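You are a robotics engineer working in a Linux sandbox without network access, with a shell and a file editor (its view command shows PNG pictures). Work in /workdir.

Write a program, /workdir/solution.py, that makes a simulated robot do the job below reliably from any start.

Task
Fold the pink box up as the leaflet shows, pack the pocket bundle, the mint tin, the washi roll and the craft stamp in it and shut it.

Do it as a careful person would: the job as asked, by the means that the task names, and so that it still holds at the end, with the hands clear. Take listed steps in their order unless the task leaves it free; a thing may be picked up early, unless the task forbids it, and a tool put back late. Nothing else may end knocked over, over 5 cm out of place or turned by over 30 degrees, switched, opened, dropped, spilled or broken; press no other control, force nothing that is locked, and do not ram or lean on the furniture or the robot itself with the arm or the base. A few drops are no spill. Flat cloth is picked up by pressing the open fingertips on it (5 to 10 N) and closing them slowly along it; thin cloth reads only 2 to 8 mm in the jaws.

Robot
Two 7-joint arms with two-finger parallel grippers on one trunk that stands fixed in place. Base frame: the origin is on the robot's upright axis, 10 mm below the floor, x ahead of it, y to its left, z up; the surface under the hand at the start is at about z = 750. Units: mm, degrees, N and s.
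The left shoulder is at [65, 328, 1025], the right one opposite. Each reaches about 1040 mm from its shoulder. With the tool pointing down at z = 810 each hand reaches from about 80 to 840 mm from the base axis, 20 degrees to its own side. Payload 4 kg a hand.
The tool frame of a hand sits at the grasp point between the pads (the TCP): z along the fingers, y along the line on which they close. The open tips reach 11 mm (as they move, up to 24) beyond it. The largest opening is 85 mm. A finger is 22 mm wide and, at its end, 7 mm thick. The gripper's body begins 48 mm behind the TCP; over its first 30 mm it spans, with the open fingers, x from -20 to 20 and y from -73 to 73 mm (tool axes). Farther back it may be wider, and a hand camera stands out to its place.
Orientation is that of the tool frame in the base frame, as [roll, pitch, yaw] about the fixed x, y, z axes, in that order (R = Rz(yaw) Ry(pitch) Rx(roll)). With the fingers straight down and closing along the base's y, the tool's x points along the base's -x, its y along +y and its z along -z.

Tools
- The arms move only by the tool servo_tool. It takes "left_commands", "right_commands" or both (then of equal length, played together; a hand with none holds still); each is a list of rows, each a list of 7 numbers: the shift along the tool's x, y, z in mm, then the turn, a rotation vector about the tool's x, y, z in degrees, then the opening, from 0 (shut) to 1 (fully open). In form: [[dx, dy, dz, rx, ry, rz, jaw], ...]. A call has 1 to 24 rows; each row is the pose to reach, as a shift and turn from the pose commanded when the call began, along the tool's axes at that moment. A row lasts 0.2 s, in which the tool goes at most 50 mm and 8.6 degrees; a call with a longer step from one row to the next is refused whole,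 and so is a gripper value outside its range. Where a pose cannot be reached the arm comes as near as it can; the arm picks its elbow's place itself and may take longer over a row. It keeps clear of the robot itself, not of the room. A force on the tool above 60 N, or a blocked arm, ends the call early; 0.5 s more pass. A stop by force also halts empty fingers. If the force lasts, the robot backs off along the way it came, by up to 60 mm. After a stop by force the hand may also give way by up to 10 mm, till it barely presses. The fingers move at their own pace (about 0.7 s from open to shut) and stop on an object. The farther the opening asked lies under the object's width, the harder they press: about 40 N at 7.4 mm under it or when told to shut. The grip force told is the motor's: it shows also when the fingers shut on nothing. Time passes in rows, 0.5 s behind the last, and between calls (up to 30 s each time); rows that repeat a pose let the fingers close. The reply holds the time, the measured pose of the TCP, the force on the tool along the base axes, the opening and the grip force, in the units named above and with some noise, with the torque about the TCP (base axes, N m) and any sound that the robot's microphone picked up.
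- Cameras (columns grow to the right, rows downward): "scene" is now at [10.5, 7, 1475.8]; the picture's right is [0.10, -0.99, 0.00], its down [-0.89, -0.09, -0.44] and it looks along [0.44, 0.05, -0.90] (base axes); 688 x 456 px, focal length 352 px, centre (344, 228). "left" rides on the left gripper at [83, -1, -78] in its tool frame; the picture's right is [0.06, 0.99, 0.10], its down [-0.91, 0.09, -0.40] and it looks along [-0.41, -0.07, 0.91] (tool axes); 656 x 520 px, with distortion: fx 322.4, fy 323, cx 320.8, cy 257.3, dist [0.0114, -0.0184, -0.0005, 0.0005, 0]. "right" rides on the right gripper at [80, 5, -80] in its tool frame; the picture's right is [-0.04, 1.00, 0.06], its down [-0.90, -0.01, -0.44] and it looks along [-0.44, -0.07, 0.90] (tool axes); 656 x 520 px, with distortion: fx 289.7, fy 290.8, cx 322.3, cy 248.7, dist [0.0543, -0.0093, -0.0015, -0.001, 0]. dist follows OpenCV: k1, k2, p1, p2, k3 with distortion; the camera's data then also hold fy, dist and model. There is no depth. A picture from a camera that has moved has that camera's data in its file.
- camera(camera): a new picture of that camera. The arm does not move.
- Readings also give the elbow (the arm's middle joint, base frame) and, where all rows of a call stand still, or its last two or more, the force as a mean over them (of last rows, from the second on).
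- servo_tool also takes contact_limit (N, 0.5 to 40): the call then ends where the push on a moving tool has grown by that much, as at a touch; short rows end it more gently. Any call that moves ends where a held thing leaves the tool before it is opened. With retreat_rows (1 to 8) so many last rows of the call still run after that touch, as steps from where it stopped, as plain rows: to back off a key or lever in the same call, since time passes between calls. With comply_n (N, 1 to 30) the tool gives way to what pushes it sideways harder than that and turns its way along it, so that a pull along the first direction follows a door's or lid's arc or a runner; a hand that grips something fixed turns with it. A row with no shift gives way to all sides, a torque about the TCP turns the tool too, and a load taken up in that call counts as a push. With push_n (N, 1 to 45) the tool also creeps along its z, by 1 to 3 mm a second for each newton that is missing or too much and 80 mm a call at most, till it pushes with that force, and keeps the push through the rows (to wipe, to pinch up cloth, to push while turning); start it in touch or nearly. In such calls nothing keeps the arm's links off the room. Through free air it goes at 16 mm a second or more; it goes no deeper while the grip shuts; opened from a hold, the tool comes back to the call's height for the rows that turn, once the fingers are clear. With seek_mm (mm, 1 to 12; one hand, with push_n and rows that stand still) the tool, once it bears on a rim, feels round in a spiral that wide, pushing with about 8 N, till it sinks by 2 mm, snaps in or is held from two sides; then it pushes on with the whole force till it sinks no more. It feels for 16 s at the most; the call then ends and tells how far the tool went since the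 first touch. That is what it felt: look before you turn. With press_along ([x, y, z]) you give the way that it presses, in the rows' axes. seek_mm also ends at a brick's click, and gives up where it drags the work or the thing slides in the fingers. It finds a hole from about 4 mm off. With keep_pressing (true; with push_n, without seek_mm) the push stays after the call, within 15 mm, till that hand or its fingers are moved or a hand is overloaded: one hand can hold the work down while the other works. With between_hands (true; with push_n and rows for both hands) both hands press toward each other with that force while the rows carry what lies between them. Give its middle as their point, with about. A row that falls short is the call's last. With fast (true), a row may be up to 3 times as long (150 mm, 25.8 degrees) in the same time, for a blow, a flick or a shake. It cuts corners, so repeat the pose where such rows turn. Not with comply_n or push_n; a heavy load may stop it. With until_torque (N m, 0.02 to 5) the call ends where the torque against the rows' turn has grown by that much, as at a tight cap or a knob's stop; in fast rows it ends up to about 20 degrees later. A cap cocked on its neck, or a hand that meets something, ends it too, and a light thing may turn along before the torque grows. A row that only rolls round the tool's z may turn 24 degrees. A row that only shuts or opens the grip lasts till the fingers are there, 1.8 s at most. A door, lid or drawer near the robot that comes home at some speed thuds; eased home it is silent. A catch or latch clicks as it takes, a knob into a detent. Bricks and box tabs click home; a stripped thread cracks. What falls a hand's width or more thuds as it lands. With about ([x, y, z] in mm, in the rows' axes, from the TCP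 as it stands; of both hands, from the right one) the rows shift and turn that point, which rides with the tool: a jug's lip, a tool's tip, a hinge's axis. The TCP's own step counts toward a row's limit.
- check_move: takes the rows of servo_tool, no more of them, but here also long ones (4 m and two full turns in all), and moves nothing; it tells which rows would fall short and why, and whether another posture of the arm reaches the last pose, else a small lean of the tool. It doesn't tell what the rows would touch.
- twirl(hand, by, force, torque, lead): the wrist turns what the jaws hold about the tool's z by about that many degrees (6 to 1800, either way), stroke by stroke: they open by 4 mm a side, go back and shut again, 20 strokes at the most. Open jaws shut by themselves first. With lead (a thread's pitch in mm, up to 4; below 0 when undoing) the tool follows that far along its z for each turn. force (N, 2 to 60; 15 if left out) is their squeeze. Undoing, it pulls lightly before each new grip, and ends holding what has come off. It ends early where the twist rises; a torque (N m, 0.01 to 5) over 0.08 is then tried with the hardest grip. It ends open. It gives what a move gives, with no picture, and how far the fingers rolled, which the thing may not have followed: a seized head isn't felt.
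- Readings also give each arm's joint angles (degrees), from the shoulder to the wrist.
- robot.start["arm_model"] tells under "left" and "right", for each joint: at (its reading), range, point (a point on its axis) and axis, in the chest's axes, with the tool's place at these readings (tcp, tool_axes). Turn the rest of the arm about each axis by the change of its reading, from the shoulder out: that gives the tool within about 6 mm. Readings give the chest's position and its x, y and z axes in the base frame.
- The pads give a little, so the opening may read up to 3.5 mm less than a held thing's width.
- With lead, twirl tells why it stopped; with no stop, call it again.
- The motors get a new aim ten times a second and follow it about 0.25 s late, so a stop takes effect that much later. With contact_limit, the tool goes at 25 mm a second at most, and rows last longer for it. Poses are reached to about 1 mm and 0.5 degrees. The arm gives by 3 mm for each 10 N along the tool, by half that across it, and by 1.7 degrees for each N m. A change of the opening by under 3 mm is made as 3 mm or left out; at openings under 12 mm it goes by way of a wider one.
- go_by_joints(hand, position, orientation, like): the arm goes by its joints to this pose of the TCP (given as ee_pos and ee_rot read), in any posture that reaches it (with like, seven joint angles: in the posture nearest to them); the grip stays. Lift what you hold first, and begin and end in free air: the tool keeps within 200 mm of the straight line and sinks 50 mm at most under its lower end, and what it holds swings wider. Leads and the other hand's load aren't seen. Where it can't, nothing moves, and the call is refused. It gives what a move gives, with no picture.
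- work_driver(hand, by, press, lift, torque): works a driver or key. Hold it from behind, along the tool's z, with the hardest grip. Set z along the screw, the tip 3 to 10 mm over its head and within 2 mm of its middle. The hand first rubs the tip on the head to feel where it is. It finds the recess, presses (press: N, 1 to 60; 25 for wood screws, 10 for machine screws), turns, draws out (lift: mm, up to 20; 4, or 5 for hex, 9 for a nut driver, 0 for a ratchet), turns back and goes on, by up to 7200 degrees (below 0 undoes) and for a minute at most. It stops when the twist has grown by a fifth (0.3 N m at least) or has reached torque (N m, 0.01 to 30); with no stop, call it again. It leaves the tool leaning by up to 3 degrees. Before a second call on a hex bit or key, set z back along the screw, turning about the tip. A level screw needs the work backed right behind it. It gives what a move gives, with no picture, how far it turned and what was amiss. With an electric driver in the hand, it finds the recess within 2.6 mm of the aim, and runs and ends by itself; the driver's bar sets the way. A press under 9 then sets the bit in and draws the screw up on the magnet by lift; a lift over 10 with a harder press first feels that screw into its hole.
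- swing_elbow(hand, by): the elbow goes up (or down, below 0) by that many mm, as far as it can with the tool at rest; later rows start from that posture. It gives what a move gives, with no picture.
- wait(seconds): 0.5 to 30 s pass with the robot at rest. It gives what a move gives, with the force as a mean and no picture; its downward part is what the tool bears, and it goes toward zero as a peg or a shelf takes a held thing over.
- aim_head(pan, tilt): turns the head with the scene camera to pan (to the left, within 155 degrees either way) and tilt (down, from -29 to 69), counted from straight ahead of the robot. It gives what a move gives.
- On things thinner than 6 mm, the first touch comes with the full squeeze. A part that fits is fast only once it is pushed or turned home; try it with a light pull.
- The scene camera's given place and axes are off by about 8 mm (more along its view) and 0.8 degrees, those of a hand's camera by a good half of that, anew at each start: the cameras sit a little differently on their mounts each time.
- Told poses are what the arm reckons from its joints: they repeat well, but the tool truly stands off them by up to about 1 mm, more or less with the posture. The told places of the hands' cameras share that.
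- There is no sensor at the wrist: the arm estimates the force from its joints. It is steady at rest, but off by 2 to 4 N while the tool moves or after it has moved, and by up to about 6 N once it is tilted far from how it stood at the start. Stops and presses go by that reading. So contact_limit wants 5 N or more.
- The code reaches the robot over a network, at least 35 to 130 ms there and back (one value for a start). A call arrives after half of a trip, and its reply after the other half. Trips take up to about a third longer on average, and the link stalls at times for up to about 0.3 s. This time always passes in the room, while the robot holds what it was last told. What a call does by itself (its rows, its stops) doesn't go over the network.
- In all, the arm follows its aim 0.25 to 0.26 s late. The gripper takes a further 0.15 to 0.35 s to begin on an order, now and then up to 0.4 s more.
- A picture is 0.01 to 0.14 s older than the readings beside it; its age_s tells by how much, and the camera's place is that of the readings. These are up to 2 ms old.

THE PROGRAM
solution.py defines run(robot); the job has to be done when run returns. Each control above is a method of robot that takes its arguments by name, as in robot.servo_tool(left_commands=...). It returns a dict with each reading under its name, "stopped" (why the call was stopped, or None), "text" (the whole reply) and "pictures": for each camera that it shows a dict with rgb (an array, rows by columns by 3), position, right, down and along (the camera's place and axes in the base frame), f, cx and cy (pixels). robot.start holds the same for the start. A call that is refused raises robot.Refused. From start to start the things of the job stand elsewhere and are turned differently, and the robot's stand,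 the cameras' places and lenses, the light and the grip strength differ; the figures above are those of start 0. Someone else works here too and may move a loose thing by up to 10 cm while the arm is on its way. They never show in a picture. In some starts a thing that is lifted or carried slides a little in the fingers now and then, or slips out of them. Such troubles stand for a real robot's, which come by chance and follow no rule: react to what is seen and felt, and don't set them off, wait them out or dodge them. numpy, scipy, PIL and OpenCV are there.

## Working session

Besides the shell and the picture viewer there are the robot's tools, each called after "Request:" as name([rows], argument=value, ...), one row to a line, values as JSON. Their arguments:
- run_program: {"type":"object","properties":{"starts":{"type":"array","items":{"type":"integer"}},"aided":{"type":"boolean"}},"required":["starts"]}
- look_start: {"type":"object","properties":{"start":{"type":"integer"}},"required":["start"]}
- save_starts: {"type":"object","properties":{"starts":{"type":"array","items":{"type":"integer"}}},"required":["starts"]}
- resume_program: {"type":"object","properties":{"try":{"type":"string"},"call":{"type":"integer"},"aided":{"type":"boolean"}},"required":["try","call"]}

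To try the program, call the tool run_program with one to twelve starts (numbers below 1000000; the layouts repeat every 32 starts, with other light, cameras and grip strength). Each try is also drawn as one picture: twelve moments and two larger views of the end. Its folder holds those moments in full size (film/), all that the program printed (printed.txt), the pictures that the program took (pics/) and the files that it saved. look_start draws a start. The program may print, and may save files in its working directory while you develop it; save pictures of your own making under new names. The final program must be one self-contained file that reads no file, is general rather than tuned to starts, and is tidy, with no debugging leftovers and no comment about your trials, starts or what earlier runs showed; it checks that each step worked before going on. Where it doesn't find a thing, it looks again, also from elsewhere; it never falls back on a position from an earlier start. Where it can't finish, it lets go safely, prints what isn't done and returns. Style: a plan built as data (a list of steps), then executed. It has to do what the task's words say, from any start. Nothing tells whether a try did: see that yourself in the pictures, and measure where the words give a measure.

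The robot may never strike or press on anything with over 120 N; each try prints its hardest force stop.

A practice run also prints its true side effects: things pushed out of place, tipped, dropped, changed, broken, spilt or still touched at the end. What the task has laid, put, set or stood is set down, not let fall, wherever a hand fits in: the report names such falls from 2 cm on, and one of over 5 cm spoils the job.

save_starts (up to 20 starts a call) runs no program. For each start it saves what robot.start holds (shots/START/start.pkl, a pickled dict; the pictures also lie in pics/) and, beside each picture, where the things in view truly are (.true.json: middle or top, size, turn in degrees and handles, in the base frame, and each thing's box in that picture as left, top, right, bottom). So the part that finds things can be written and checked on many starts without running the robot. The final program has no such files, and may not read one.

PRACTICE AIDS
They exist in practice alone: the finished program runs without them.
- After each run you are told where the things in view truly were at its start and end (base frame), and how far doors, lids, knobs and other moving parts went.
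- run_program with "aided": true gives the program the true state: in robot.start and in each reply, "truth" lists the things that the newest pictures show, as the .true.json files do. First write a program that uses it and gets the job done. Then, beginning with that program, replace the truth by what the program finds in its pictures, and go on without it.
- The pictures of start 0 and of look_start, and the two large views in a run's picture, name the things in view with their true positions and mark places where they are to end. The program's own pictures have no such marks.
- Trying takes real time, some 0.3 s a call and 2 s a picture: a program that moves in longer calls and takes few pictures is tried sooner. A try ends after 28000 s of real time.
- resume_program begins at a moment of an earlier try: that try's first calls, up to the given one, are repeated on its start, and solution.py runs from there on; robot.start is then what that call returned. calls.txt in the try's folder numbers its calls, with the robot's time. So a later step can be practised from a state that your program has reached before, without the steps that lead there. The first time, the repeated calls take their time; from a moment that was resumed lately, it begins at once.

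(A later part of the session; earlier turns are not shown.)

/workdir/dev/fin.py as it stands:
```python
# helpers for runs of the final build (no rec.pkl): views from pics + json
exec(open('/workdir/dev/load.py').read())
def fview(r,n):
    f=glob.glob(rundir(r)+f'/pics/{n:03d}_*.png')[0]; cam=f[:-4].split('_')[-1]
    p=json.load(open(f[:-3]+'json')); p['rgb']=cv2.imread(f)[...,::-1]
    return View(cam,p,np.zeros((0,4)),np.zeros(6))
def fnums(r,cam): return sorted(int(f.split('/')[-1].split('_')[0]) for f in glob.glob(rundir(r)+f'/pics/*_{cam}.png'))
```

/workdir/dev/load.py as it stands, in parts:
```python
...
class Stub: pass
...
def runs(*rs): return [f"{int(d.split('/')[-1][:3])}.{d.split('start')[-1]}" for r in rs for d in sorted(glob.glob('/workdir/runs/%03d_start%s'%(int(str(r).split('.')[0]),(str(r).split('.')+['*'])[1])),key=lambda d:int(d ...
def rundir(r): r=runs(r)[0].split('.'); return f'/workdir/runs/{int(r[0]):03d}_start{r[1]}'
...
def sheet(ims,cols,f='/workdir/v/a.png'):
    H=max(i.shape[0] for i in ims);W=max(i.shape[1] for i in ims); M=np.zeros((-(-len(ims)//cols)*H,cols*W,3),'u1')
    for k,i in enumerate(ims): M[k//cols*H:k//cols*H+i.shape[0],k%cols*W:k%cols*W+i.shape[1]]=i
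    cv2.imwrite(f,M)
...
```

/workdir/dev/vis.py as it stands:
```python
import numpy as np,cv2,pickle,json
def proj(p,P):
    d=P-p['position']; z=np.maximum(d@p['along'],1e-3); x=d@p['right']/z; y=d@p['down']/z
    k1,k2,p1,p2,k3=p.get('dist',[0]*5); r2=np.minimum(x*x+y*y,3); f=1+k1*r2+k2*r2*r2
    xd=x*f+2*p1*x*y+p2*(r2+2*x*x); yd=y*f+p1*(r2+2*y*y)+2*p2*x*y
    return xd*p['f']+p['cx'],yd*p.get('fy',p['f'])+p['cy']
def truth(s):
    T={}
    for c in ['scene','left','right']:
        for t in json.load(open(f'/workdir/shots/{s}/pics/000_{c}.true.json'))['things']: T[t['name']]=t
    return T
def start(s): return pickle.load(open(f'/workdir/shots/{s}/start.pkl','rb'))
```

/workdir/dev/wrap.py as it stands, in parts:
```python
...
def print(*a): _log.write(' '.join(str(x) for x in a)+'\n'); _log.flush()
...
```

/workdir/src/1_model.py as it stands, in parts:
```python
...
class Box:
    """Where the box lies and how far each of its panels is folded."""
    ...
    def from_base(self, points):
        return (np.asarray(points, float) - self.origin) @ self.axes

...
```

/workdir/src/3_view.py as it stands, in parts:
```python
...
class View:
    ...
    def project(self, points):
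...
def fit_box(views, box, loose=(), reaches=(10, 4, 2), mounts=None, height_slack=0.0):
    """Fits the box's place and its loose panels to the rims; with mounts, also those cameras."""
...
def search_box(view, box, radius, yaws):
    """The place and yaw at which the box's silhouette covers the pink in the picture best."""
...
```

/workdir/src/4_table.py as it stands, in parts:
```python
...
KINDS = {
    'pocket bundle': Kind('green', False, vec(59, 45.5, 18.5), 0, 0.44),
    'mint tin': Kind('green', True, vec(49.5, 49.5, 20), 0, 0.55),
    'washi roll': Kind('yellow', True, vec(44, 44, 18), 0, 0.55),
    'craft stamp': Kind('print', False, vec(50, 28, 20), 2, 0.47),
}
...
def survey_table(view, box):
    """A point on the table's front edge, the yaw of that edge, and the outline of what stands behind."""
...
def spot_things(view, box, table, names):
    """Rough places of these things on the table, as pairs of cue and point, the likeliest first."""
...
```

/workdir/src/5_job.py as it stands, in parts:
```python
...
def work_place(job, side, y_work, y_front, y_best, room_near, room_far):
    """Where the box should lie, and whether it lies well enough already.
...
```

```bash
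cd /workdir && sed -n 1320,1760p solution.py
```

```text
            raise Failed('the inner wall jams')
    job.pinned = None
    arms.hop('right', (-52, 73, 64), down(-90, -15, -8))
    arms.go('right', Way((-52, 73, 54), force=-20 * Z), stride=3)
    arms.press('right', -36 * Z, 3)
    arms.wait(8)
    arms.go('left', inner_finger_at(60, 15, 28, 0))
    job.stand_by('right', -130)
    arms.go('left', inner_finger_at(44, 18, 60, 0))
    arms.hop('left', (0, 140, 110), down(-90))
    job.expect({'front wall': 90, 'wall top': 85, 'inner wall': 95, 'near front ear': 90, 'far front ear': 90})
    if job.look('front wall')[0] < 82:
        raise Failed("the tabs haven't caught")
    job.fix('front wall', 'wall top', 'inner wall', 'near front ear', 'far front ear', 'near side', 'far side')


def slide_tray(job, side):
    """Takes the front wall between the left fingers and draws the lid into both hands' reach."""
    arms, box = job.arms, job.box
    for _ in range(5):
        job.survey()
        goal, good = work_place(job, side, -200, 120, 20, 138, 200)
        if good:
            return
        grip = vec(0, 73, 27)
        job.hover('left', grip + 70 * Z, down(), 30)
        arms.go('left', Way(grip, stride=25), Way(grip, gap=8.5, rows=6))
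        arms.go('left', Way(box.from_base(goal.to_base(grip)), down(goal.yaw - box.yaw), rows=4), stride=10)
        arms.go('left', Way(gap=30, rows=4))
        job.believe(Box(goal.origin, goal.yaw, box.angles))
    raise Failed("the box doesn't follow the fingers")


def fold_wing(job, side):
    sign = SIDES[side]
    holder = 'left' if side == 'far' else 'right'
    job.pin(holder, -27 * sign, -205 + 25 * sign, down(0, -4 - 4 * sign, 23 * sign), 26, (7 * sign, 0))
    crease(job, side + ' wing', OTHER[holder], -5, 10 if side == 'near' else 0)


def fold_flap(job):
    job.pin('left', 0, -175, down(0, 0, 25), 26, (0, -7))
    crease(job, 'flap', 'right')


LID_LOOKOUT = (-20, -300, 170)


def on_lid(x, along, inward, wall, lid):
    """The point so far along the lid and inside it, with the back wall and the lid folded by these angles."""
    slope = wall + lid
    return PANELS['back wall'].hinge + vec(x, -49.1 * cos(wall) - along * cos(slope) + inward * sin(slope),
                                           49.1 * sin(wall) + along * sin(slope) + inward * cos(slope))


def behind_lid(wall, lid, force=1.2, backing=1):
    """A right fingertip against the lid's outside. As the lid comes over, the other one stands behind the wall."""
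    slope = wall + lid
    yaw, lean, gap, along = (np.interp(slope, (30, 70, 100, 125, 145, 180), values) for values in (
        (-90, -90, 0, 0, 0, 0), (48, 43, 43, 43, 43, 8), (0, 0, 0, 76, 76, 76), (108, 108, 95, 72, 70.4, 77.4)))
    axes = down(yaw, 0, -lean)
    normal = vec(0, sin(slope), cos(slope))
    finger = on_lid(0, along, -1.5 - abs(normal @ axes) @ (FINGER, 3.5, 0), wall, lid)
    return Way(finger + axes[:, 1] * (gap / 2 + 3.5), axes, gap, force * normal + backing * min(1, lid / 40) * Y)


def raise_back_wall(job):
    """Lifts the lid by a wing, then pushes it from below till the back wall is creased."""
    arms = job.arms
    job.pin('left', 0, 15, down(90, 0, 18), 22)
    sign = -1 if job.box.origin[0] > 450 else 1

    def at_wing(wall, x=77, gap=0, rows=1):
        return Way(on_lid(sign * x, 58, 20, wall, 0), down(-90, 0, wall - 42), gap, rows=rows)

    for _ in range(5):
        arms.hop('right', LID_LOOKOUT)
        wall, = job.look('back wall')
        job.check_pin()
        if wall > 36:
            return
        if wall < 14:
            arms.go('right', Way(on_lid(sign * 85, 110, 70, wall, 0), down(-90, 0, wall - 42), 50),
                    at_wing(wall, 85, 50, 4), at_wing(wall, 81, 20, 3), at_wing(wall, rows=6))
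            arms.go('right', *map(at_wing, span(wall, 52, 4)))
            arms.wait(3)
            arms.go('right', *map(at_wing, span(52, 22, 7)), at_wing(22, 82, 50, 5),
                    Way(on_lid(sign * 82, 70, 70, 22, 0), stride=20))
            job.expect({'back wall': 21})
        else:
            arms.go('right', Way((0, -295, 50), down(-90, 0, -45)), behind_lid(14, 0, 0)._replace(stride=15))
            arms.go('right', *[behind_lid(angle, 0) for angle in span(14, 90, 5)],
                    *[behind_lid(90, angle) for angle in (5, 10, 15)])
            arms.wait(8)
            arms.go('right', *[behind_lid(angle, 0, 0) for angle in span(90, 30, 8)], (0, -290, 90))
            job.expect({'back wall': 43})
            job.box.angles['lid'] = 3
    raise Failed("the back wall doesn't stay up")


def swing_lid_in(job):
    """The right hand swings the lid over while the left stops the box and then guides the flap inside."""
    arms, axes = job.arms, down(90, 0, 17)
    corner = FINGER * axes[:, 0]

    def on_flap(lid, flap):
        return Way(on_lid(0, 144.8 + 19 * cos(flap), 19 * sin(flap), 90, lid) + corner, force=-4 * Y)

    job.pinned = None
    arms.hop('right', LID_LOOKOUT, height=210)
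    arms.hop('left', vec(0, 90, 100) + corner, axes)
    job.look('back wall', 'lid')
    arms.go('left', vec(0, 90, 100) + corner, vec(0, 90, 42) + corner, Way(vec(0, 78, 42) + corner, stride=5))
    arms.go('right', Way((0, -295, 60), down(-90, 0, -45)), behind_lid(22, 0, 0)._replace(stride=20))
    arms.go('right', *[behind_lid(angle, 0) for angle in span(22, 90, 5)],
            *[behind_lid(90, angle, 2) for angle in span(0, 58, 2.5)])
    job.expect({'back wall': 52, 'lid': 45})
    arms.go('left', (0, 102, 42), (0, 102, 110))
    for flap in (114, 120, 126):
        arms.go_both([on_flap(58, 58), on_flap(58, flap)._replace(stride=4)], [behind_lid(90, 58, 3, 2)])
        angles = span(58, 78, 2)
        arms.go_both([on_flap(angle, flap) for angle in angles], [behind_lid(90, angle, 3, 3) for angle in angles])
        if arms.force('right')[2] < 12:
            arms.go('left', (0, 105, 66), (0, 105, 85))
            arms.go('right', *[behind_lid(90, angle, 5) for angle in span(78, 88, 2)])
            return
        arms.go_both([on_flap(58, flap)._replace(rows=6)], [behind_lid(90, angle) for angle in span(78, 58, 4)])
    raise Failed("the flap doesn't go in")


def lid_print(job):
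    return Map(job.view('right'), job.box.to_base((0, -5, RIM)), 52, 1).pink


def shut_lid(job):
    """Holds the lid flush with the front wall till its creases have set, and sees that its print stays put."""
    arms, flush = job.arms, vec(0, 68, RIM)
    swing_lid_in(job)
    for attempt in range(3):
        arms.hop('left', flush + 16 * Z, down(90, 0, 4), 85)
        arms.go('left', Way(flush, force=-14 * Z), stride=3)
        if arms.tip('left')[2] > RIM + 4:
            raise Failed("the lid doesn't go down")
        if attempt == 0:
            arms.go('right', behind_lid(90, 78, 0, -8))
        arms.hop('right', (-50, -150, 115))
        arms.wait(30 if attempt else 15)
        held = lid_print(job)
        arms.go('left', Way(flush + 8 * Z, stride=2), (0, 150, 120))
        arms.wait(10)
        likeness = cv2.matchTemplate(lid_print(job), held[12:-12, 12:-12], cv2.TM_CCOEFF_NORMED)
        if likeness[10:15, 10:15].max() > likeness.max() - 0.05:
            views = [job.view(camera) for camera in MOUNT_SLACK]
            if support(views, fit_box(views, job.box.folded({'back wall': 88, 'lid': 92, 'flap': 88}))) > 0.85:
                return
            break
    raise Failed("the lid doesn't stay shut")


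# ---------------------------------------------------------------- packing

# Where each thing goes, with the yaw and tilt at which the fingers clear the walls and the things before it.
Slot = namedtuple('Slot', 'x y yaw tilt')
SLOTS = {
    'pocket bundle': Slot(31, 18, 0, 11),
    'mint tin': Slot(-35, 17, 38, 11),
    'washi roll': Slot(31, -38, 90, -11),
    'craft stamp': Slot(-39, -38, 90, 11),
}
# The load is the thing's edge points along the hand's axes; it fits if it can go to its slot as it is held.
Grip = namedtuple('Grip', 'cost way width pitch load fits')
WALLS = Solid(vec(0, -2, 0), np.eye(3), vec(164, 148, 1000))
UNDER_LID = Solid(vec(0, -8, 0), np.eye(3), vec(140, 136, 94))
CLEARLY = 0.56                # the support of an outline that leaves no doubt
RIGHT_ASIDE = (-70, -370, 325)


def grip_axes(yaw, pitch=0, tilt=0):
    """A hand pointing down: yawed, pitched about the jaws' line (camera up) and tilted along that line."""
    return turn(yaw * Z) @ down(0, 0, -tilt) @ turn(pitch * Y)


def in_box_frame(box, solid):
    return solid._replace(centre=box.from_base(solid.centre), axes=box.axes.T @ solid.axes)


def other_things(job, name):
    return [thing for other, thing in job.things.items() if other != name]


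def room_before_leaflet(job, point):
    return norm((job.table.behind - point)[:, :2]).min(initial=np.inf)


def strain(job, tip, axes):
    """How far a pose of the left hand lies out of easy reach or too near the leaflet."""
    stretch = norm(job.arms.stretch('left', tip, axes))
    room = min(room_before_leaflet(job, job.box.to_base(tip + axes @ (ahead, 0, -100))) for ahead in (0, 83))
    return max(0, stretch - 705, 285 - stretch) + 2 * max(0, 50 - room)


def credible(job, name, thing):
    """Whether a thing can be where it seems to be."""
    return name in (job.lifted if distance_to(WALLS, job.box.from_base(thing.centre)) < 0 else job.unpacked)


def look_down(job, name, place):
    """Holds the left camera over a place and notes the things that lie flat there."""
    above = job.box.from_base(place) * (1, 1, 0) + 115 * Z
    tip, axes = min(((above - turn(yaw * Z) @ (60 * X), down(yaw)) for yaw in (0, 30, -30, 60, -60, 90, -90)),
                    key=lambda pose: strain(job, *pose))
    job.arms.hop('left', tip, axes)
    things = {other: thing for other, thing in see_things(job.view('left'), job.box, job.table, place).items()
              if credible(job, other, thing) and (other in job.unpacked or thing.support > CLEARLY)}
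    job.things.update(things)
    return things.get(name)


def look_around(job, name, place):
    """Circles the left camera over a place and finds a thing there by its shape alone."""
    above, views = job.box.from_base(place) * (1, 1, 0) + 115 * Z, []
    for axes in map(down, (-115, -50, 40, 105)):
        if strain(job, above, axes) < 30:
            job.arms.hop('left', above, axes)
            views.append(job.view('left'))
    thing = views[1:] and see_tumbled(views, job.box, job.table, KINDS[name], place, other_things(job, name))
    return thing if thing and credible(job, name, thing) else None


def likely_places(job, name):
    """Where it was last, what the head's camera spots, the box and the table beside it; and whether to look around."""
    if name in job.things:
        yield job.things[name].centre, True
        job.survey()
    spots = [point for _, point in sorted(job.spots, key=lambda spot: spot[0] != KINDS[name].cue)]
    beside = [vec(min(job.table.edge[0] + ahead, 740), *job.box.origin[1:]) + left * Y
              for ahead, left in ((120, 190), (300, 190), (120, 390), (300, 390), (340, 0))]
    beside = [place for place in beside if room_before_leaflet(job, place) > 150]
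    for around, place in product((False, True), spots + [job.box.origin] + beside):
        yield place, around


def seek(job, name):
    for place, around in likely_places(job, name):
        thing = look_down(job, name, place)
        if thing and norm((thing.centre - place)[:2]) > 25:
            thing = look_down(job, name, thing.centre)
        if job.may_have_tumbled if thing else around:
            clear = thing if thing and thing.support > CLEARLY else None
            thing = look_around(job, name, thing.centre if thing else place) or clear
            job.may_have_tumbled = True
        if thing:
            job.things[name] = thing
            return in_box_frame(job.box, thing)
    raise Failed(f"the {name} isn't seen")


def choose_grip(job, name, thing):
    """The grip that leaves the fingers the most room, across the thing's width where that goes."""
    others = [in_box_frame(job.box, other) for other in other_things(job, name)]
    side_of_walls = np.sign(distance_to(WALLS, thing.centre))
    grips = []
    for own in [turn(angle * Z) @ X for angle in range(0, 360, 10 if thing.round else 90)] + [Z, -Z]:
        line, width = thing.axes @ own, norm(own * thing.size)
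        yaw, slope = yaw_of(np.cross(line, Z)), yaw_of((norm(line[:2]), line[2]))
        if abs(yaw) > 105 or abs(slope) > 38:
            continue
        fits = (abs(thing.axes[2]).max() > cos(12) and norm(thing.axes[2] * thing.size) < 34
                and (thing.round or abs(own[0]) < 0.5))
        for shift, pitch, askew in product((0,) if thing.round else (0, -10, 10), (0, -8, 8, 16, 24), (0, -10, 10)):
            axes = grip_axes(yaw, pitch, slope + askew)
            middle = thing.centre + turn(yaw * Z) @ (shift, 0, -2.5)
            tip = middle + abs(askew) / 4 * Z

            def flanks(height):
                """The outer sides of the fingers at this height above the table."""
                up = max(0, height - tip[2])
                out = width / 2 + np.interp(up, (0, 8, 45), (7, 14, 32))
                return tip + np.array(list(product((-FINGER, 0, FINGER), (-out, out), [-up]))) @ axes.T

            room = min([(side_of_walls * distance_to(WALLS, flanks(RIM))).min() - 4]
                       + [distance_to(other, flanks(other.centre[2] + 7)).min() for other in others])
            cost = (2 * max(0, 10 - room) + 4 * max(0, 3 - room) + 2 * strain(job, tip + 60 * Z, axes) + abs(pitch) / 2
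                    + abs(slope) + abs(askew) + abs(shift) / 2 + abs(yaw - SLOTS[name].yaw) / 30 + 30 * (not fits)
                    + 20 * sum((axes * vain).sum() > 1 + 2 * cos(20) for vain in job.vain_grips) ** 2)
            grips.append(Grip(cost, Way(tip, axes, width + 2 * np.clip(room - 2, 4.5, 10)), width, pitch,
                              (edge_points(thing) - middle) @ grip_axes(yaw, pitch, slope), fits))
    return min(grips, key=lambda grip: grip.cost)


def pick_up(job, name, grip):
    """Tells whether the thing was still there and is now in the jaws."""
    arms, way, seen_flat = job.arms, grip.way, not job.may_have_tumbled
    job.may_have_tumbled = True
    job.vain_grips.append(way.axes)
    arms.go('right', RIGHT_ASIDE)
    arms.hop('left', way.tip - 56 * way.axes[:, 2], way.axes, gap=way.gap)
    if seen_flat and not still_there(job.view('left'), KINDS[name], job.things[name]):
        job.vain_grips.pop()
        return False
    if not arms.go('left', way, stride=5, contact_limit=8):
        arms.go('left', Way(way.tip, gap=grip.width - 7, rows=6))
        if arms.grips('left') and arms.gap('left') < grip.width + 6:
            arms.carrying, job.vain_grips = way._replace(gap=None), []
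            job.lifted.add(name)
            return True
        arms.go('left', way._replace(rows=5))
    arms.go('left', way.tip - 56 * way.axes[:, 2], stride=15)
    job.may_have_tumbled = seen_flat          # next time it is looked at in the other way
    return False


def carry_to(job, name, grip, spot, axes):
    """Carries the held thing low to the box, high over its wall, and down till it touches."""
    arms, load = job.arms, grip.load @ axes.T
    tip = spot - (*load.mean(0)[:2], load[:, 2].min())
    hang = max(-(grip.load @ hand[2]).min() for hand in (grip.way.axes, axes))
    start, low, high = grip.way.tip * (1, 1, 0), grip.way.tip[2] + 31, max(CROSSING, RIM + 9 + hang)
    beside = start * min(1, 135 / abs(start).max())
    try:
        arms.go('left', Way(start + low * Z, stride=12), beside + low * Z, beside + high * Z,
                Way((*tip[:2], high), axes), stride=25)
        job.hover('left', vec(*tip[:2], high), axes, gap=None)
        arms.go('left', Way(tip + 8 * Z, stride=5), Way(tip - Z, stride=1.5), contact_limit=7)
    finally:
        job.things[name] = job.things[name]._replace(centre=job.box.to_base(arms.tip('left')))
    if not arms.grips('left'):
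        raise Failed('it slipped out of the fingers')
    short = arms.tip('left')[2] - tip[2]
    if short > 24:
        raise Failed('something is in its way')
    arms.carrying = None
    arms.go('left', Way(arms.tip('left'), gap=arms.gap('left') + 8, rows=5))
    arms.go('left', arms.tip('left') - (22 if grip.fits else 50) * axes[:, 2], stride=6)
    job.may_have_tumbled = short > 7


def set_in_box(job, name, grip):
    slot = SLOTS[name]
    carry_to(job, name, grip, vec(slot.x, slot.y, CARD), grip_axes(slot.yaw, grip.pitch, slot.tilt))


def lay_flat(job, name, thing, grip):
    """Sets a tumbled thing on a clear spot beside the box, leaning so that it settles on a broad face."""
    def face_up(face):
        """The hand leans toward the box: leaning toward its shoulder would flip the wrist over."""
        lean = yaw_of((face[2], norm(face[:2]))) - yaw_of((thing.size[2], thing.size[1])) + 14
        axes = turn(lean * unit(np.cross(face, Z))) @ grip.way.axes
        return turn((90 - yaw_of(axes[:, 2])) * Z) @ axes if lean > 0 else grip.way.axes

    def awkwardness(axes):
        camera_behind, _, camera_low = np.maximum(0, -axes[:, 0])
        return yaw_of((-axes[2, 2], norm(axes[:2, 2]))) + 60 * camera_behind + 100 * camera_low

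    axes = min(face_up(thing.axes[:, 2]), face_up(-thing.axes[:, 2]), key=awkwardness)
    taken = job.box.from_base([point for _, point in job.spots] + [job.box.origin]
                              + [other.centre for other in other_things(job, name)])
    spots = [vec(x, y, 0) for x, y in product(range(-100, 130, 20), range(220, 330, 20))
             if on_table(job.table, job.box.to_base((x - 60, y, 0)))]
    spot = max(spots, key=lambda spot: min(norm(taken - spot + 15 * Y).min(), 100) - strain(job, spot + 60 * Z, axes)
               - norm(spot) / 20)
    carry_to(job, name, grip, spot, axes)


def in_the_way(thing, name):
    """Whether a thing lies in another's slot, or where the fingers go that bring that one."""
    slot, kind = SLOTS[name], KINDS[name]
    return any(distance_to(Solid(vec(slot.x, slot.y, 0), turn(slot.yaw * Z), *shape), edge_points(thing)).min() < 0
               for shape in ((kind.size + (8, 8, 200), kind.round), (vec(2 * FINGER + 4, kind.size[1] + 34, 200),)))


def pack(job, name):
    """Moves a thing till it is seen in the box, out of the way of the lid and of the things still to come.

    One that has slipped into the box is taken up and set down again, if the fingers can get at it.
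    """
    to_come, set_down = [other for other in job.unpacked if other != name], False
    for attempt in range(8):
        thing = seek(job, name)
        in_slot = norm(thing.centre[:2] - SLOTS[name][:2]) < 8 + 2 * attempt and thing.centre[2] < 19
        leaves_room = in_slot or not any(in_the_way(thing, other) for other in to_come)
        under_lid = distance_to(UNDER_LID, edge_points(thing)).max() < 2.5 * max(0, attempt - 2)
        if (set_down or attempt > 2) and leaves_room and under_lid:
            job.unpacked, job.may_have_tumbled = to_come, False
            return
        grip = choose_grip(job, name, thing)
        if not pick_up(job, name, grip):
            continue
        if grip.fits:
            set_in_box(job, name, grip)
            set_down = True
        else:
            lay_flat(job, name, thing, grip)
    raise Failed(f"the {name} isn't in its place")


# ---------------------------------------------------------------- the plan

PLAN = [
    ('clear the view', park_arms),
    ('find the flat box', find_blank),
    ('lay it square', slide_blank, 'near'),
    ('check the cameras', calibrate_cameras),
    ('fold the near side up', fold_side, 'near'),
    ('make room behind', slide_blank, 'far'),
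    ('fold the far side up', fold_side, 'far'),
    *[(f'fold the {side} {end} ear in', fold_ear, side, end) for end in ('back', 'front') for side in ('far', 'near')],
    ('raise the front wall', raise_front_wall),
    ('roll it over till its tabs catch', roll_wall_over),
    ('draw the lid into reach', slide_tray, 'near'),
    ('fold the near wing up', fold_wing, 'near'),
    ('make room behind the lid', slide_tray, 'far'),
    ('fold the far wing up', fold_wing, 'far'),
    ('fold the flap up', fold_flap),
    ('raise the back wall', raise_back_wall),
    ('look for the things', Job.survey),
    *[(f'pack the {name}', pack, name) for name in KINDS],
    ('shut the lid', shut_lid),
]
TRIES = 5


def carry_out(job, plan):
    for index, (title, action, *details) in enumerate(plan):
        for _ in range(TRIES):
            try:
                action(job, *details)
                print('done:', title)
                break
            except (Failed, job.robot.Refused) as trouble:
                print(f'{title}: {trouble}')
                job.let_go()
        else:
            print('NOT DONE:', '; '.join(step[0] for step in plan[index:]))
            return


def run(robot):
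    carry_out(Job(robot), PLAN)
```

View /workdir/runs/077_start271/film.png

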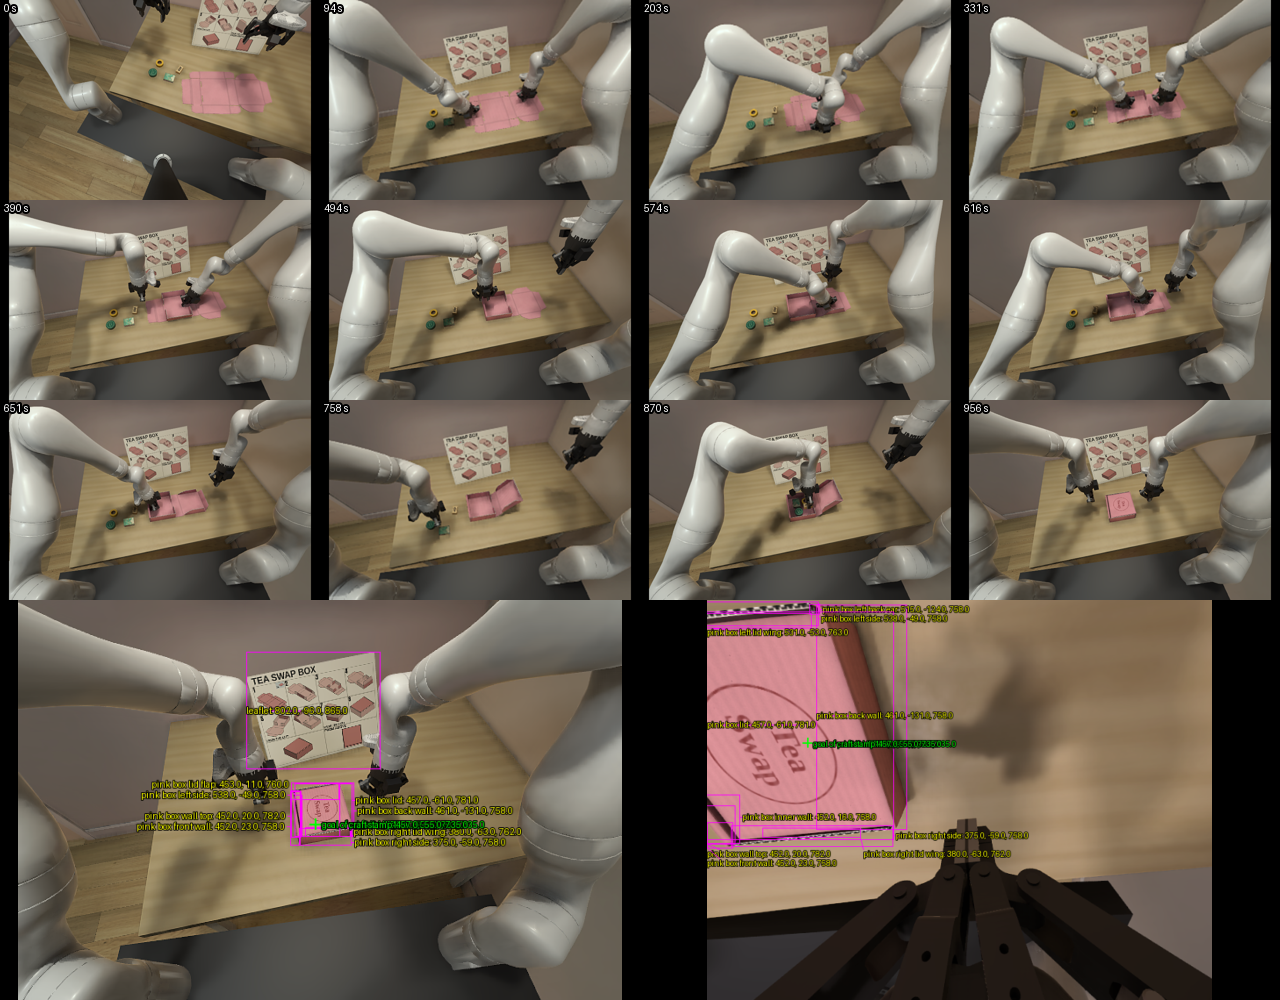

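```bash
cd /workdir && head -c 1500 runs/077_start271/calls.txt; echo; tail -n 150 runs/077_start271/calls.txt | cut -c1-110; ls runs/077_start271/pics | grep png | tail -60 | tr '\n' ' '
```

```text
1 1.6 s servo_tool
2 9.9 s go_by_joints
3 12.2 s servo_tool
4 21.4 s go_by_joints
5 22.9 s aim_head
6 22.9 s camera
7 24.4 s servo_tool
8 24.5 s camera
9 27.7 s servo_tool
10 32.3 s servo_tool
11 33.5 s servo_tool
12 37.4 s servo_tool
13 41.4 s servo_tool
14 45.0 s servo_tool
15 45.1 s camera
16 48.5 s servo_tool
17 51.2 s servo_tool
18 52.4 s servo_tool
19 56.2 s servo_tool
20 58.8 s servo_tool
21 62.3 s servo_tool
22 62.4 s camera
23 65.6 s servo_tool
24 68.4 s servo_tool
25 69.6 s servo_tool
26 73.3 s servo_tool
27 76.3 s servo_tool
28 79.9 s servo_tool
29 80.0 s camera
30 83.2 s servo_tool
31 86.0 s servo_tool
32 87.2 s servo_tool
33 90.9 s servo_tool
34 93.9 s servo_tool
35 97.5 s servo_tool
36 97.6 s camera
37 100.8 s servo_tool
38 103.6 s servo_tool
39 104.8 s servo_tool
40 108.6 s servo_tool
41 111.6 s servo_tool
42 115.2 s servo_tool
43 115.2 s camera
44 118.7 s servo_tool
45 121.5 s servo_tool
46 122.7 s servo_tool
47 126.5 s servo_tool
48 129.4 s servo_tool
49 132.9 s servo_tool
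50 133.0 s camera
51 137.7 s servo_tool
52 140.5 s servo_tool
53 141.7 s servo_tool
54 145.3 s servo_tool
55 145.4 s camera
56 150.8 s servo_tool
57 150.8 s camera
58 154.2 s servo_tool
59 154.3 s camera
60 157.4 s servo_tool
61 160.4 s servo_tool
62 163.2 s servo_tool
63 164.3 s servo_tool
64 167.7 s servo_tool
65 167.8 s camera
66 173.2 s servo_tool
67 173.3 s camera
68 176.7 s servo_tool
69 176.8 s camera
70 178.5 s servo_tool
71 178.6 s camera
72 180.9 s servo_tool
73 181.0 s camera
74 
340 625.8 s servo_tool
341 627.5 s servo_tool
342 627.6 s camera
343 627.7 s camera
344 627.8 s camera
345 630.0 s servo_tool
346 633.6 s servo_tool
347 636.2 s wait
348 637.8 s servo_tool
349 639.3 s servo_tool
350 639.4 s camera
351 639.5 s camera
352 639.6 s camera
353 644.2 s servo_tool
354 644.2 s camera
355 644.3 s camera
356 645.2 s servo_tool
357 647.6 s servo_tool
358 651.4 s servo_tool
359 651.4 s camera
360 651.5 s camera
361 651.6 s camera
362 658.6 s servo_tool
363 659.5 s servo_tool
364 662.9 s servo_tool
365 666.5 s wait
366 670.1 s servo_tool
367 673.9 s servo_tool
368 673.9 s camera
369 674.0 s camera
370 674.1 s camera
371 679.1 s servo_tool
372 684.5 s servo_tool
373 686.0 s servo_tool
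374 694.5 s wait
375 699.7 s servo_tool
376 704.4 s servo_tool
377 704.5 s camera
378 704.6 s camera
379 704.7 s camera
380 710.0 s servo_tool
381 710.0 s camera
382 713.4 s servo_tool
383 713.5 s camera
384 718.2 s servo_tool
385 721.6 s servo_tool
386 721.6 s camera
387 725.2 s servo_tool
388 725.3 s camera
389 729.9 s servo_tool
390 729.9 s camera
391 737.0 s servo_tool
392 737.0 s camera
393 740.0 s servo_tool
394 740.1 s camera
395 743.7 s servo_tool
396 743.8 s camera
397 746.8 s servo_tool
398 746.8 s camera
399 757.6 s servo_tool
400 759.4 s servo_tool
401 762.4 s servo_tool
402 764.6 s servo_tool
403 769.5 s servo_tool
404 770.9 s servo_tool
405 771.0 s camera
406 771.1 s camera
407 772.0 s servo_tool
408 775.8 s servo_tool
409 777.8 s servo_tool
410 779.1 s servo_tool
411 781.4 s servo_tool
412 781.5 s camera
413 786.8 s servo_tool
414 786.8 s camera
415 790.6 s servo_tool
416 792.8 s servo_tool
417 792.8 s camera
418 795.8 s servo_tool
419 797.6 s servo_tool
420 801.6 s servo_tool
421 803.0 s servo_tool
422 803.1 s camera
423 803.1 s camera
424 804.1 s servo_tool
425 807.9 s servo_tool
426 809.8 s servo_tool
427 811.2 s servo_tool
428 813.6 s servo_tool
429 813.7 s camera
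430 819.0 s servo_tool
431 819.1 s camera
432 822.9 s servo_tool
433 826.2 s servo_tool
434 826.3 s camera
435 829.3 s servo_tool
436 831.7 s servo_tool
437 835.9 s servo_tool
438 837.2 s servo_tool
439 837.3 s camera
440 837.4 s camera
441 838.3 s servo_tool
442 842.1 s servo_tool
443 843.9 s servo_tool
444 845.2 s servo_tool
445 849.0 s servo_tool
446 849.1 s camera
447 853.9 s servo_tool
448 854.0 s camera
449 857.3 s servo_tool
450 859.0 s servo_tool
451 859.1 s camera
452 862.1 s servo_tool
453 864.5 s servo_tool
454 869.0 s servo_tool
455 870.4 s servo_tool
456 870.5 s camera
457 870.5 s camera
458 871.6 s servo_tool
459 875.6 s servo_tool
460 877.6 s servo_tool
461 879.0 s servo_tool
462 882.7 s servo_tool
463 882.8 s camera
464 887.7 s servo_tool
465 891.3 s servo_tool
466 891.3 s camera
467 891.4 s camera
468 891.5 s camera
469 894.3 s servo_tool
470 899.1 s servo_tool
471 904.5 s servo_tool
472 909.2 s servo_tool
473 910.6 s servo_tool
474 912.4 s servo_tool
475 915.1 s servo_tool
476 916.1 s servo_tool
477 918.7 s servo_tool
478 920.2 s servo_tool
479 922.6 s servo_tool
480 923.8 s servo_tool
481 926.2 s servo_tool
482 941.8 s wait
483 941.9 s camera
484 945.0 s servo_tool
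485 955.6 s wait
486 955.8 s camera
487 955.9 s camera
488 955.9 s camera
489 956.0 s camera
351_scene.png 352_left.png 353_right.png 356_scene.png 357_left.png 361_scene.png 362_left.png 363_right.png 370_scene.png 371_left.png 372_right.png 378_scene.png 379_left.png 380_right.png 382_scene.png 383_left.png 387_scene.png 388_left.png 389_right.png 396_scene.png 397_left.png 398_right.png 405_scene.png 406_left.png 407_right.png 409_scene.png 411_left.png 414_left.png 416_left.png 418_left.png 420_left.png 422_left.png 424_left.png 426_left.png 434_scene.png 435_left.png 441_left.png 443_left.png 446_left.png 451_scene.png 452_left.png 458_left.png 460_left.png 463_left.png 468_scene.png 469_left.png 475_left.png 477_left.png 480_left.png 485_scene.png 486_left.png 492_left.png 495_scene.png 496_left.png 497_right.png 513_right.png 516_right.png 517_scene.png 518_left.png 519_right.png 
```

```bash
cd /workdir && cat dev/load.py; for d in runs/077_*; do echo $d $(wc -l < $d/calls.txt) $(ls $d/pics/*.png | wc -l); done
```

```text
import glob,sys,time,pickle,json,os
for f in sorted(glob.glob('/workdir/src/[0-9]*.py')): exec(compile(open(f).read(),f,'exec'))
sys.path.insert(0,'/workdir/dev')
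from vis import truth,start
np.set_printoptions(precision=1,suppress=True,linewidth=170)
_S=start(3)
class Stub: pass
def arms_of(reading,box=None,model=None):
    r=Stub(); r.start={'arm_model':model or _S['arm_model'],**reading}; return Arms(r,box or Box())
def draw(view,box,scale=2,reach=2):
    im=cv2.resize(view.picture['rgb'][...,::-1].copy(),None,fx=scale,fy=scale,interpolation=cv2.INTER_CUBIC)
    m=match_rims(view,box,reach)
    if m is None: return im
    A,T=stacked_frames(box); px=view.project(np.einsum('nij,nj->ni',A[m.panel],m.point)+T[m.panel])
    for p,s in zip(px,m.strength): cv2.circle(im,tuple(int(round(x)) for x in (p+.5)*scale-.5),1,(0,255,0) if s>.6 else (255,0,0),-1)
    return im
def runs(*rs): return [f"{int(d.split('/')[-1][:3])}.{d.split('start')[-1]}" for r in rs for d in sorted(glob.glob('/workdir/runs/%03d_start%s'%(int(str(r).split('.')[0]),(str(r).split('.')+['*'])[1])),key=lambda d:int(d.split('start')[-1]))]
def rundir(r): r=runs(r)[0].split('.'); return f'/workdir/runs/{int(r[0]):03d}_start{r[1]}'
def recs(r):
    R=pickle.load(open(rundir(r)+'/rec.pkl','rb'))['rec']; F=sorted(glob.glob(rundir(r)+'/pics/*.png'),key=lambda f:int(f.split('/')[-1].split('_')[0])); V=[x for x in R if x['kind']=='view']
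    assert len(F)>=len(V),(len(F),len(V))
    for x,f in zip(V,F[-len(V):]): assert x['cam'] in f; x['file']=f
    return R
def getview(r,x,mount=None):
    rgb=cv2.imread(x['file'])[...,::-1]
    v=View(x['cam'],{**x['pic'],'rgb':rgb},x['balls'],x['mount'] if mount is None else mount); v.n=x['n']; v.rec=x; return v
def vrecs(r): return {x['n']:x for x in recs(r) if x['kind']=='view'}
def sheet(ims,cols,f='/workdir/v/a.png'):
    H=max(i.shape[0] for i in ims);W=max(i.shape[1] for i in ims); M=np.zeros((-(-len(ims)//cols)*H,cols*W,3),'u1')
    for k,i in enumerate(ims): M[k//cols*H:k//cols*H+i.shape[0],k%cols*W:k%cols*W+i.shape[1]]=i
    cv2.imwrite(f,M)
def edge_res(V,box,D):
    A,T=stacked_frames(box)
    for m in match_all(V,box,3):
        px=m.view.project(np.einsum('nij,nj->ni',A[m.panel],m.point)+T[m.panel]); r=((m.pixel-px)*m.across).sum(1)/((m.slack-.5)/.6)
        for k,p,x,s in zip(m.panel,m.point,r,m.strength):
            i=np.argmin(norm((RIM_POINT-p)[:,:2])+99*(RIM_PANEL!=k)); o=RIM_OUT[i]
            if s>.6: D.setdefault((list(PANELS)[k].replace('near ','').replace('far ',''),round(float(o[0]*np.sign(p[0])),2)+0,round(float(o[1]),2)+0),[]).append(x)
    return D
runs/077_start256 441 161
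runs/077_start259 435 159
runs/077_start261 434 160
runs/077_start263 447 163
runs/077_start264 433 159
runs/077_start266 439 160
runs/077_start267 432 159
runs/077_start271 489 171
runs/077_start272 432 159
runs/077_start273 437 160
runs/077_start274 438 160
runs/077_start275 473 179
```

```bash
cd /workdir && cat > /tmp/a.py <<'E'
exec(open('/workdir/dev/fin.py').read())
ims=[]
for r in runs(77):
    n=fnums(r,'left')[-3]
    im=cv2.imread(glob.glob(rundir(r)+f'/pics/{n:03d}_left.png')[0])[30:400,110:550].copy()
    cv2.putText(im,r,(5,20),0,0.7,(0,255,255),2); ims.append(im)
sheet(ims,4)
r='77.271'
ims=[cv2.imread(glob.glob(rundir(r)+f'/pics/{n:03d}_scene.png')[0])[80:400,140:600] for n in fnums(r,'scene')[:9]]
sheet(ims,3,'/workdir/v/b.png')
E
python3 /tmp/a.py
```

```text
(no output)
```

View /workdir/v/a.png

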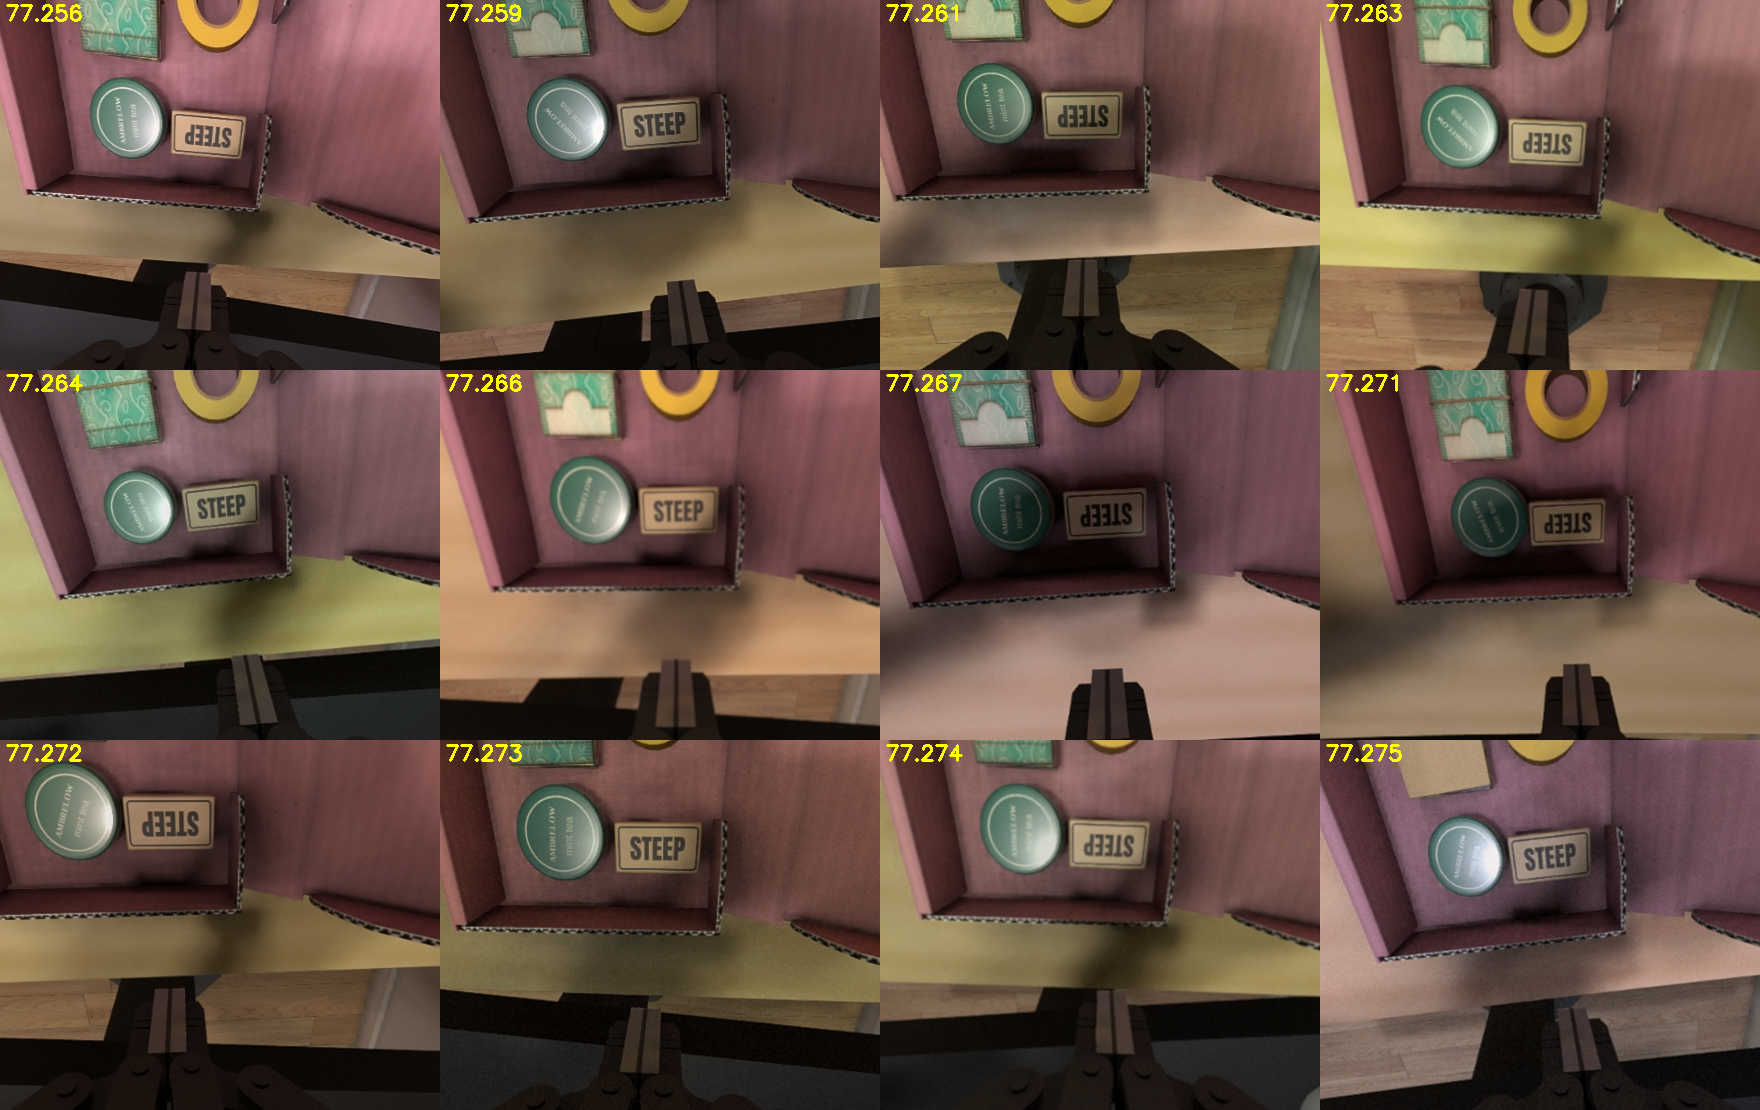

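View /workdir/v/b.png

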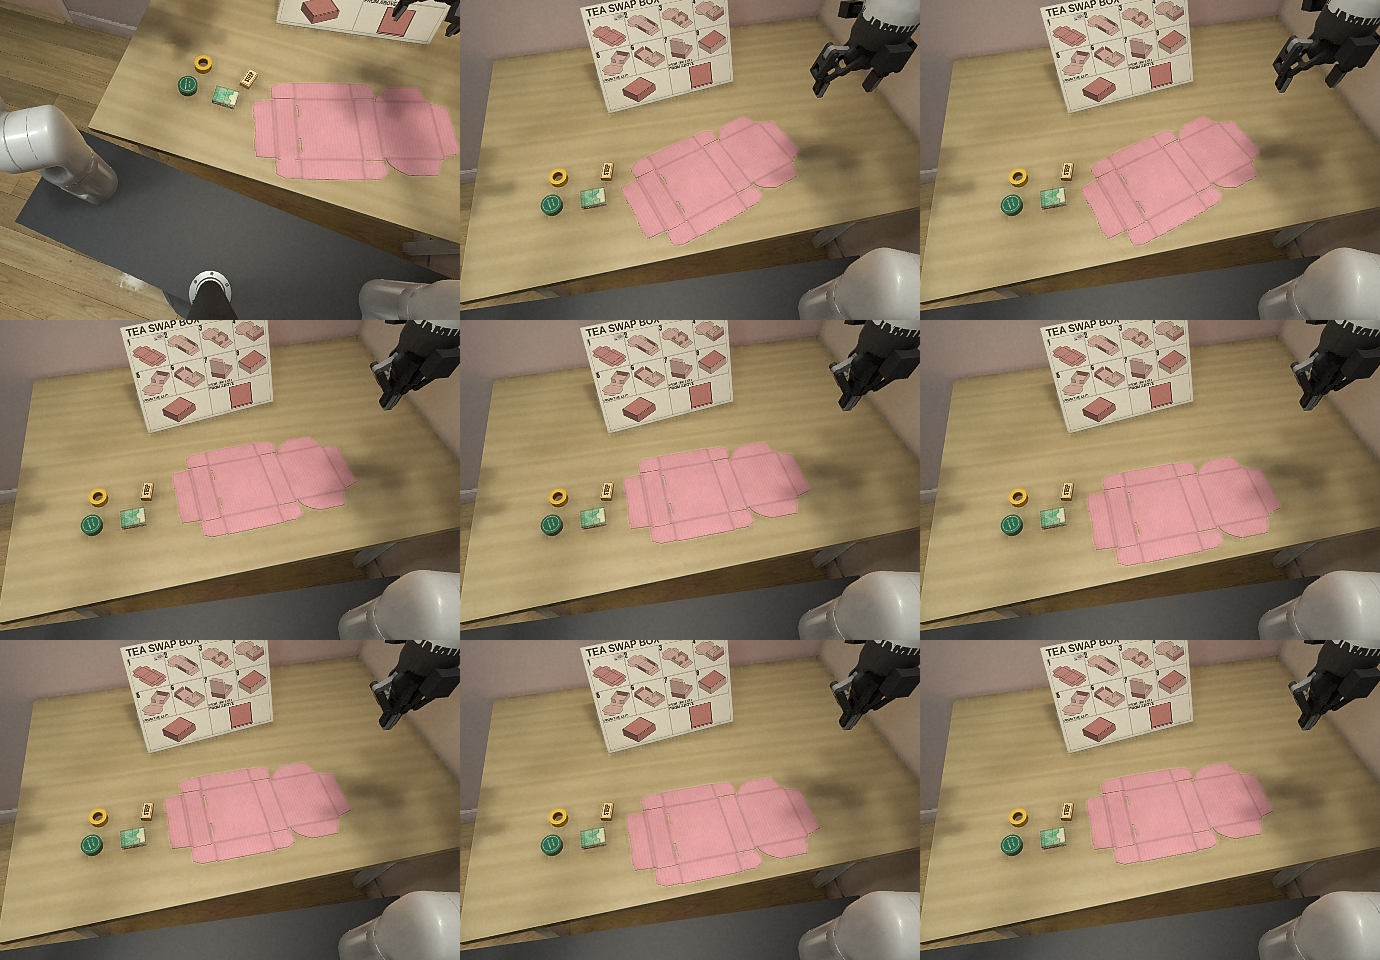

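```bash
cd /workdir && cat > /tmp/a.py <<'E'
exec(open('/workdir/dev/fin.py').read())
r='77.271'
ims=[]
for n in fnums(r,'scene')[2:12]:
    v=fview(r,n)
    box=fit_box([v],search_box(v,Box((480,-150,735)),400,range(-40,40,4)),height_slack=0)
    t=survey_table(v,box)
    j=Stub(); j.box=box; j.table=t; j.spots=spot_things(v,box,t,list(KINDS))
    g,good=work_place(j,'near',0,210,-90,150,212)
    fr=Box(box.origin,t.yaw)
    print(n,box.origin,round(box.yaw,1),'edge',fr.from_base(t.edge),t.yaw,'goal',g.origin,good,len(t.behind),fr.from_base(t.behind)[:,0].min())
    im=v.picture['rgb'][...,::-1].copy()
    for p in v.project(t.behind[::5]): cv2.circle(im,(int(p[0]),int(p[1])),0,(255,0,0))
    ims.append(im[80:400,140:600])
sheet(ims,3,'/workdir/v/b.png')
E
python3 /tmp/a.py
```

```text
10 [ 424.  -162.7  735. ] 21.3 edge [-187.1   11.8    0. ] 3.6000000000000014 goal [ 454.9 -167.5  735. ] False 10733 285.14829259785984
20 [ 469.2 -185.3  735. ] 4.8 edge [-232.    14.6    0. ] 3.6000000000000014 goal [ 454.9 -167.4  735. ] True 14432 241.64987650799713
29 [ 454.1 -162.4  735. ] 3.8 edge [-217.1   13.7    0. ] 3.6000000000000014 goal [ 454.8 -167.   735. ] True 13206 255.2074907450116
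38 [ 396.9 -168.7  735. ] 3.9 edge [-159.7   10.     0. ] 3.6000000000000014 goal [ 454.8 -165.8  735. ] False 8579 312.9079802272838
47 [ 453.4 -164.6  735. ] 3.8 edge [-217.1   13.7    0. ] 3.6000000000000014 goal [ 454.8 -166.8  735. ] True 13156 255.36446704383494
56 [ 395.5 -161.7  735. ] 3.7 edge [-159.7   10.     0. ] 3.6000000000000014 goal [ 455.3 -173.6  735. ] False 8436 314.93211815188477
65 [ 450.5 -170.7  735. ] 3.7 edge [-214.6   13.5    0. ] 3.6000000000000014 goal [ 455.2 -172.6  735. ] True 12905 260.6685532836228
90 [ 450.7 -171.1  735. ] 3.7 edge [-214.6   13.5    0. ] 3.6000000000000014 goal [ 454.8 -165.8  735. ] True 12911 260.66855328362294
92 [ 450.7 -170.9  735. ] 3.7 edge [-214.6   13.5    0. ] 3.6000000000000014 goal [ 454.9 -168.1  735. ] True 12946 260.6685532836229
94 [ 449.9 -166.   735. ] 3.5 edge [-212.1   13.3    0. ] 3.6000000000000014 goal [ 396.1 -171.9  735. ] False 23841 113.7815540960059
```

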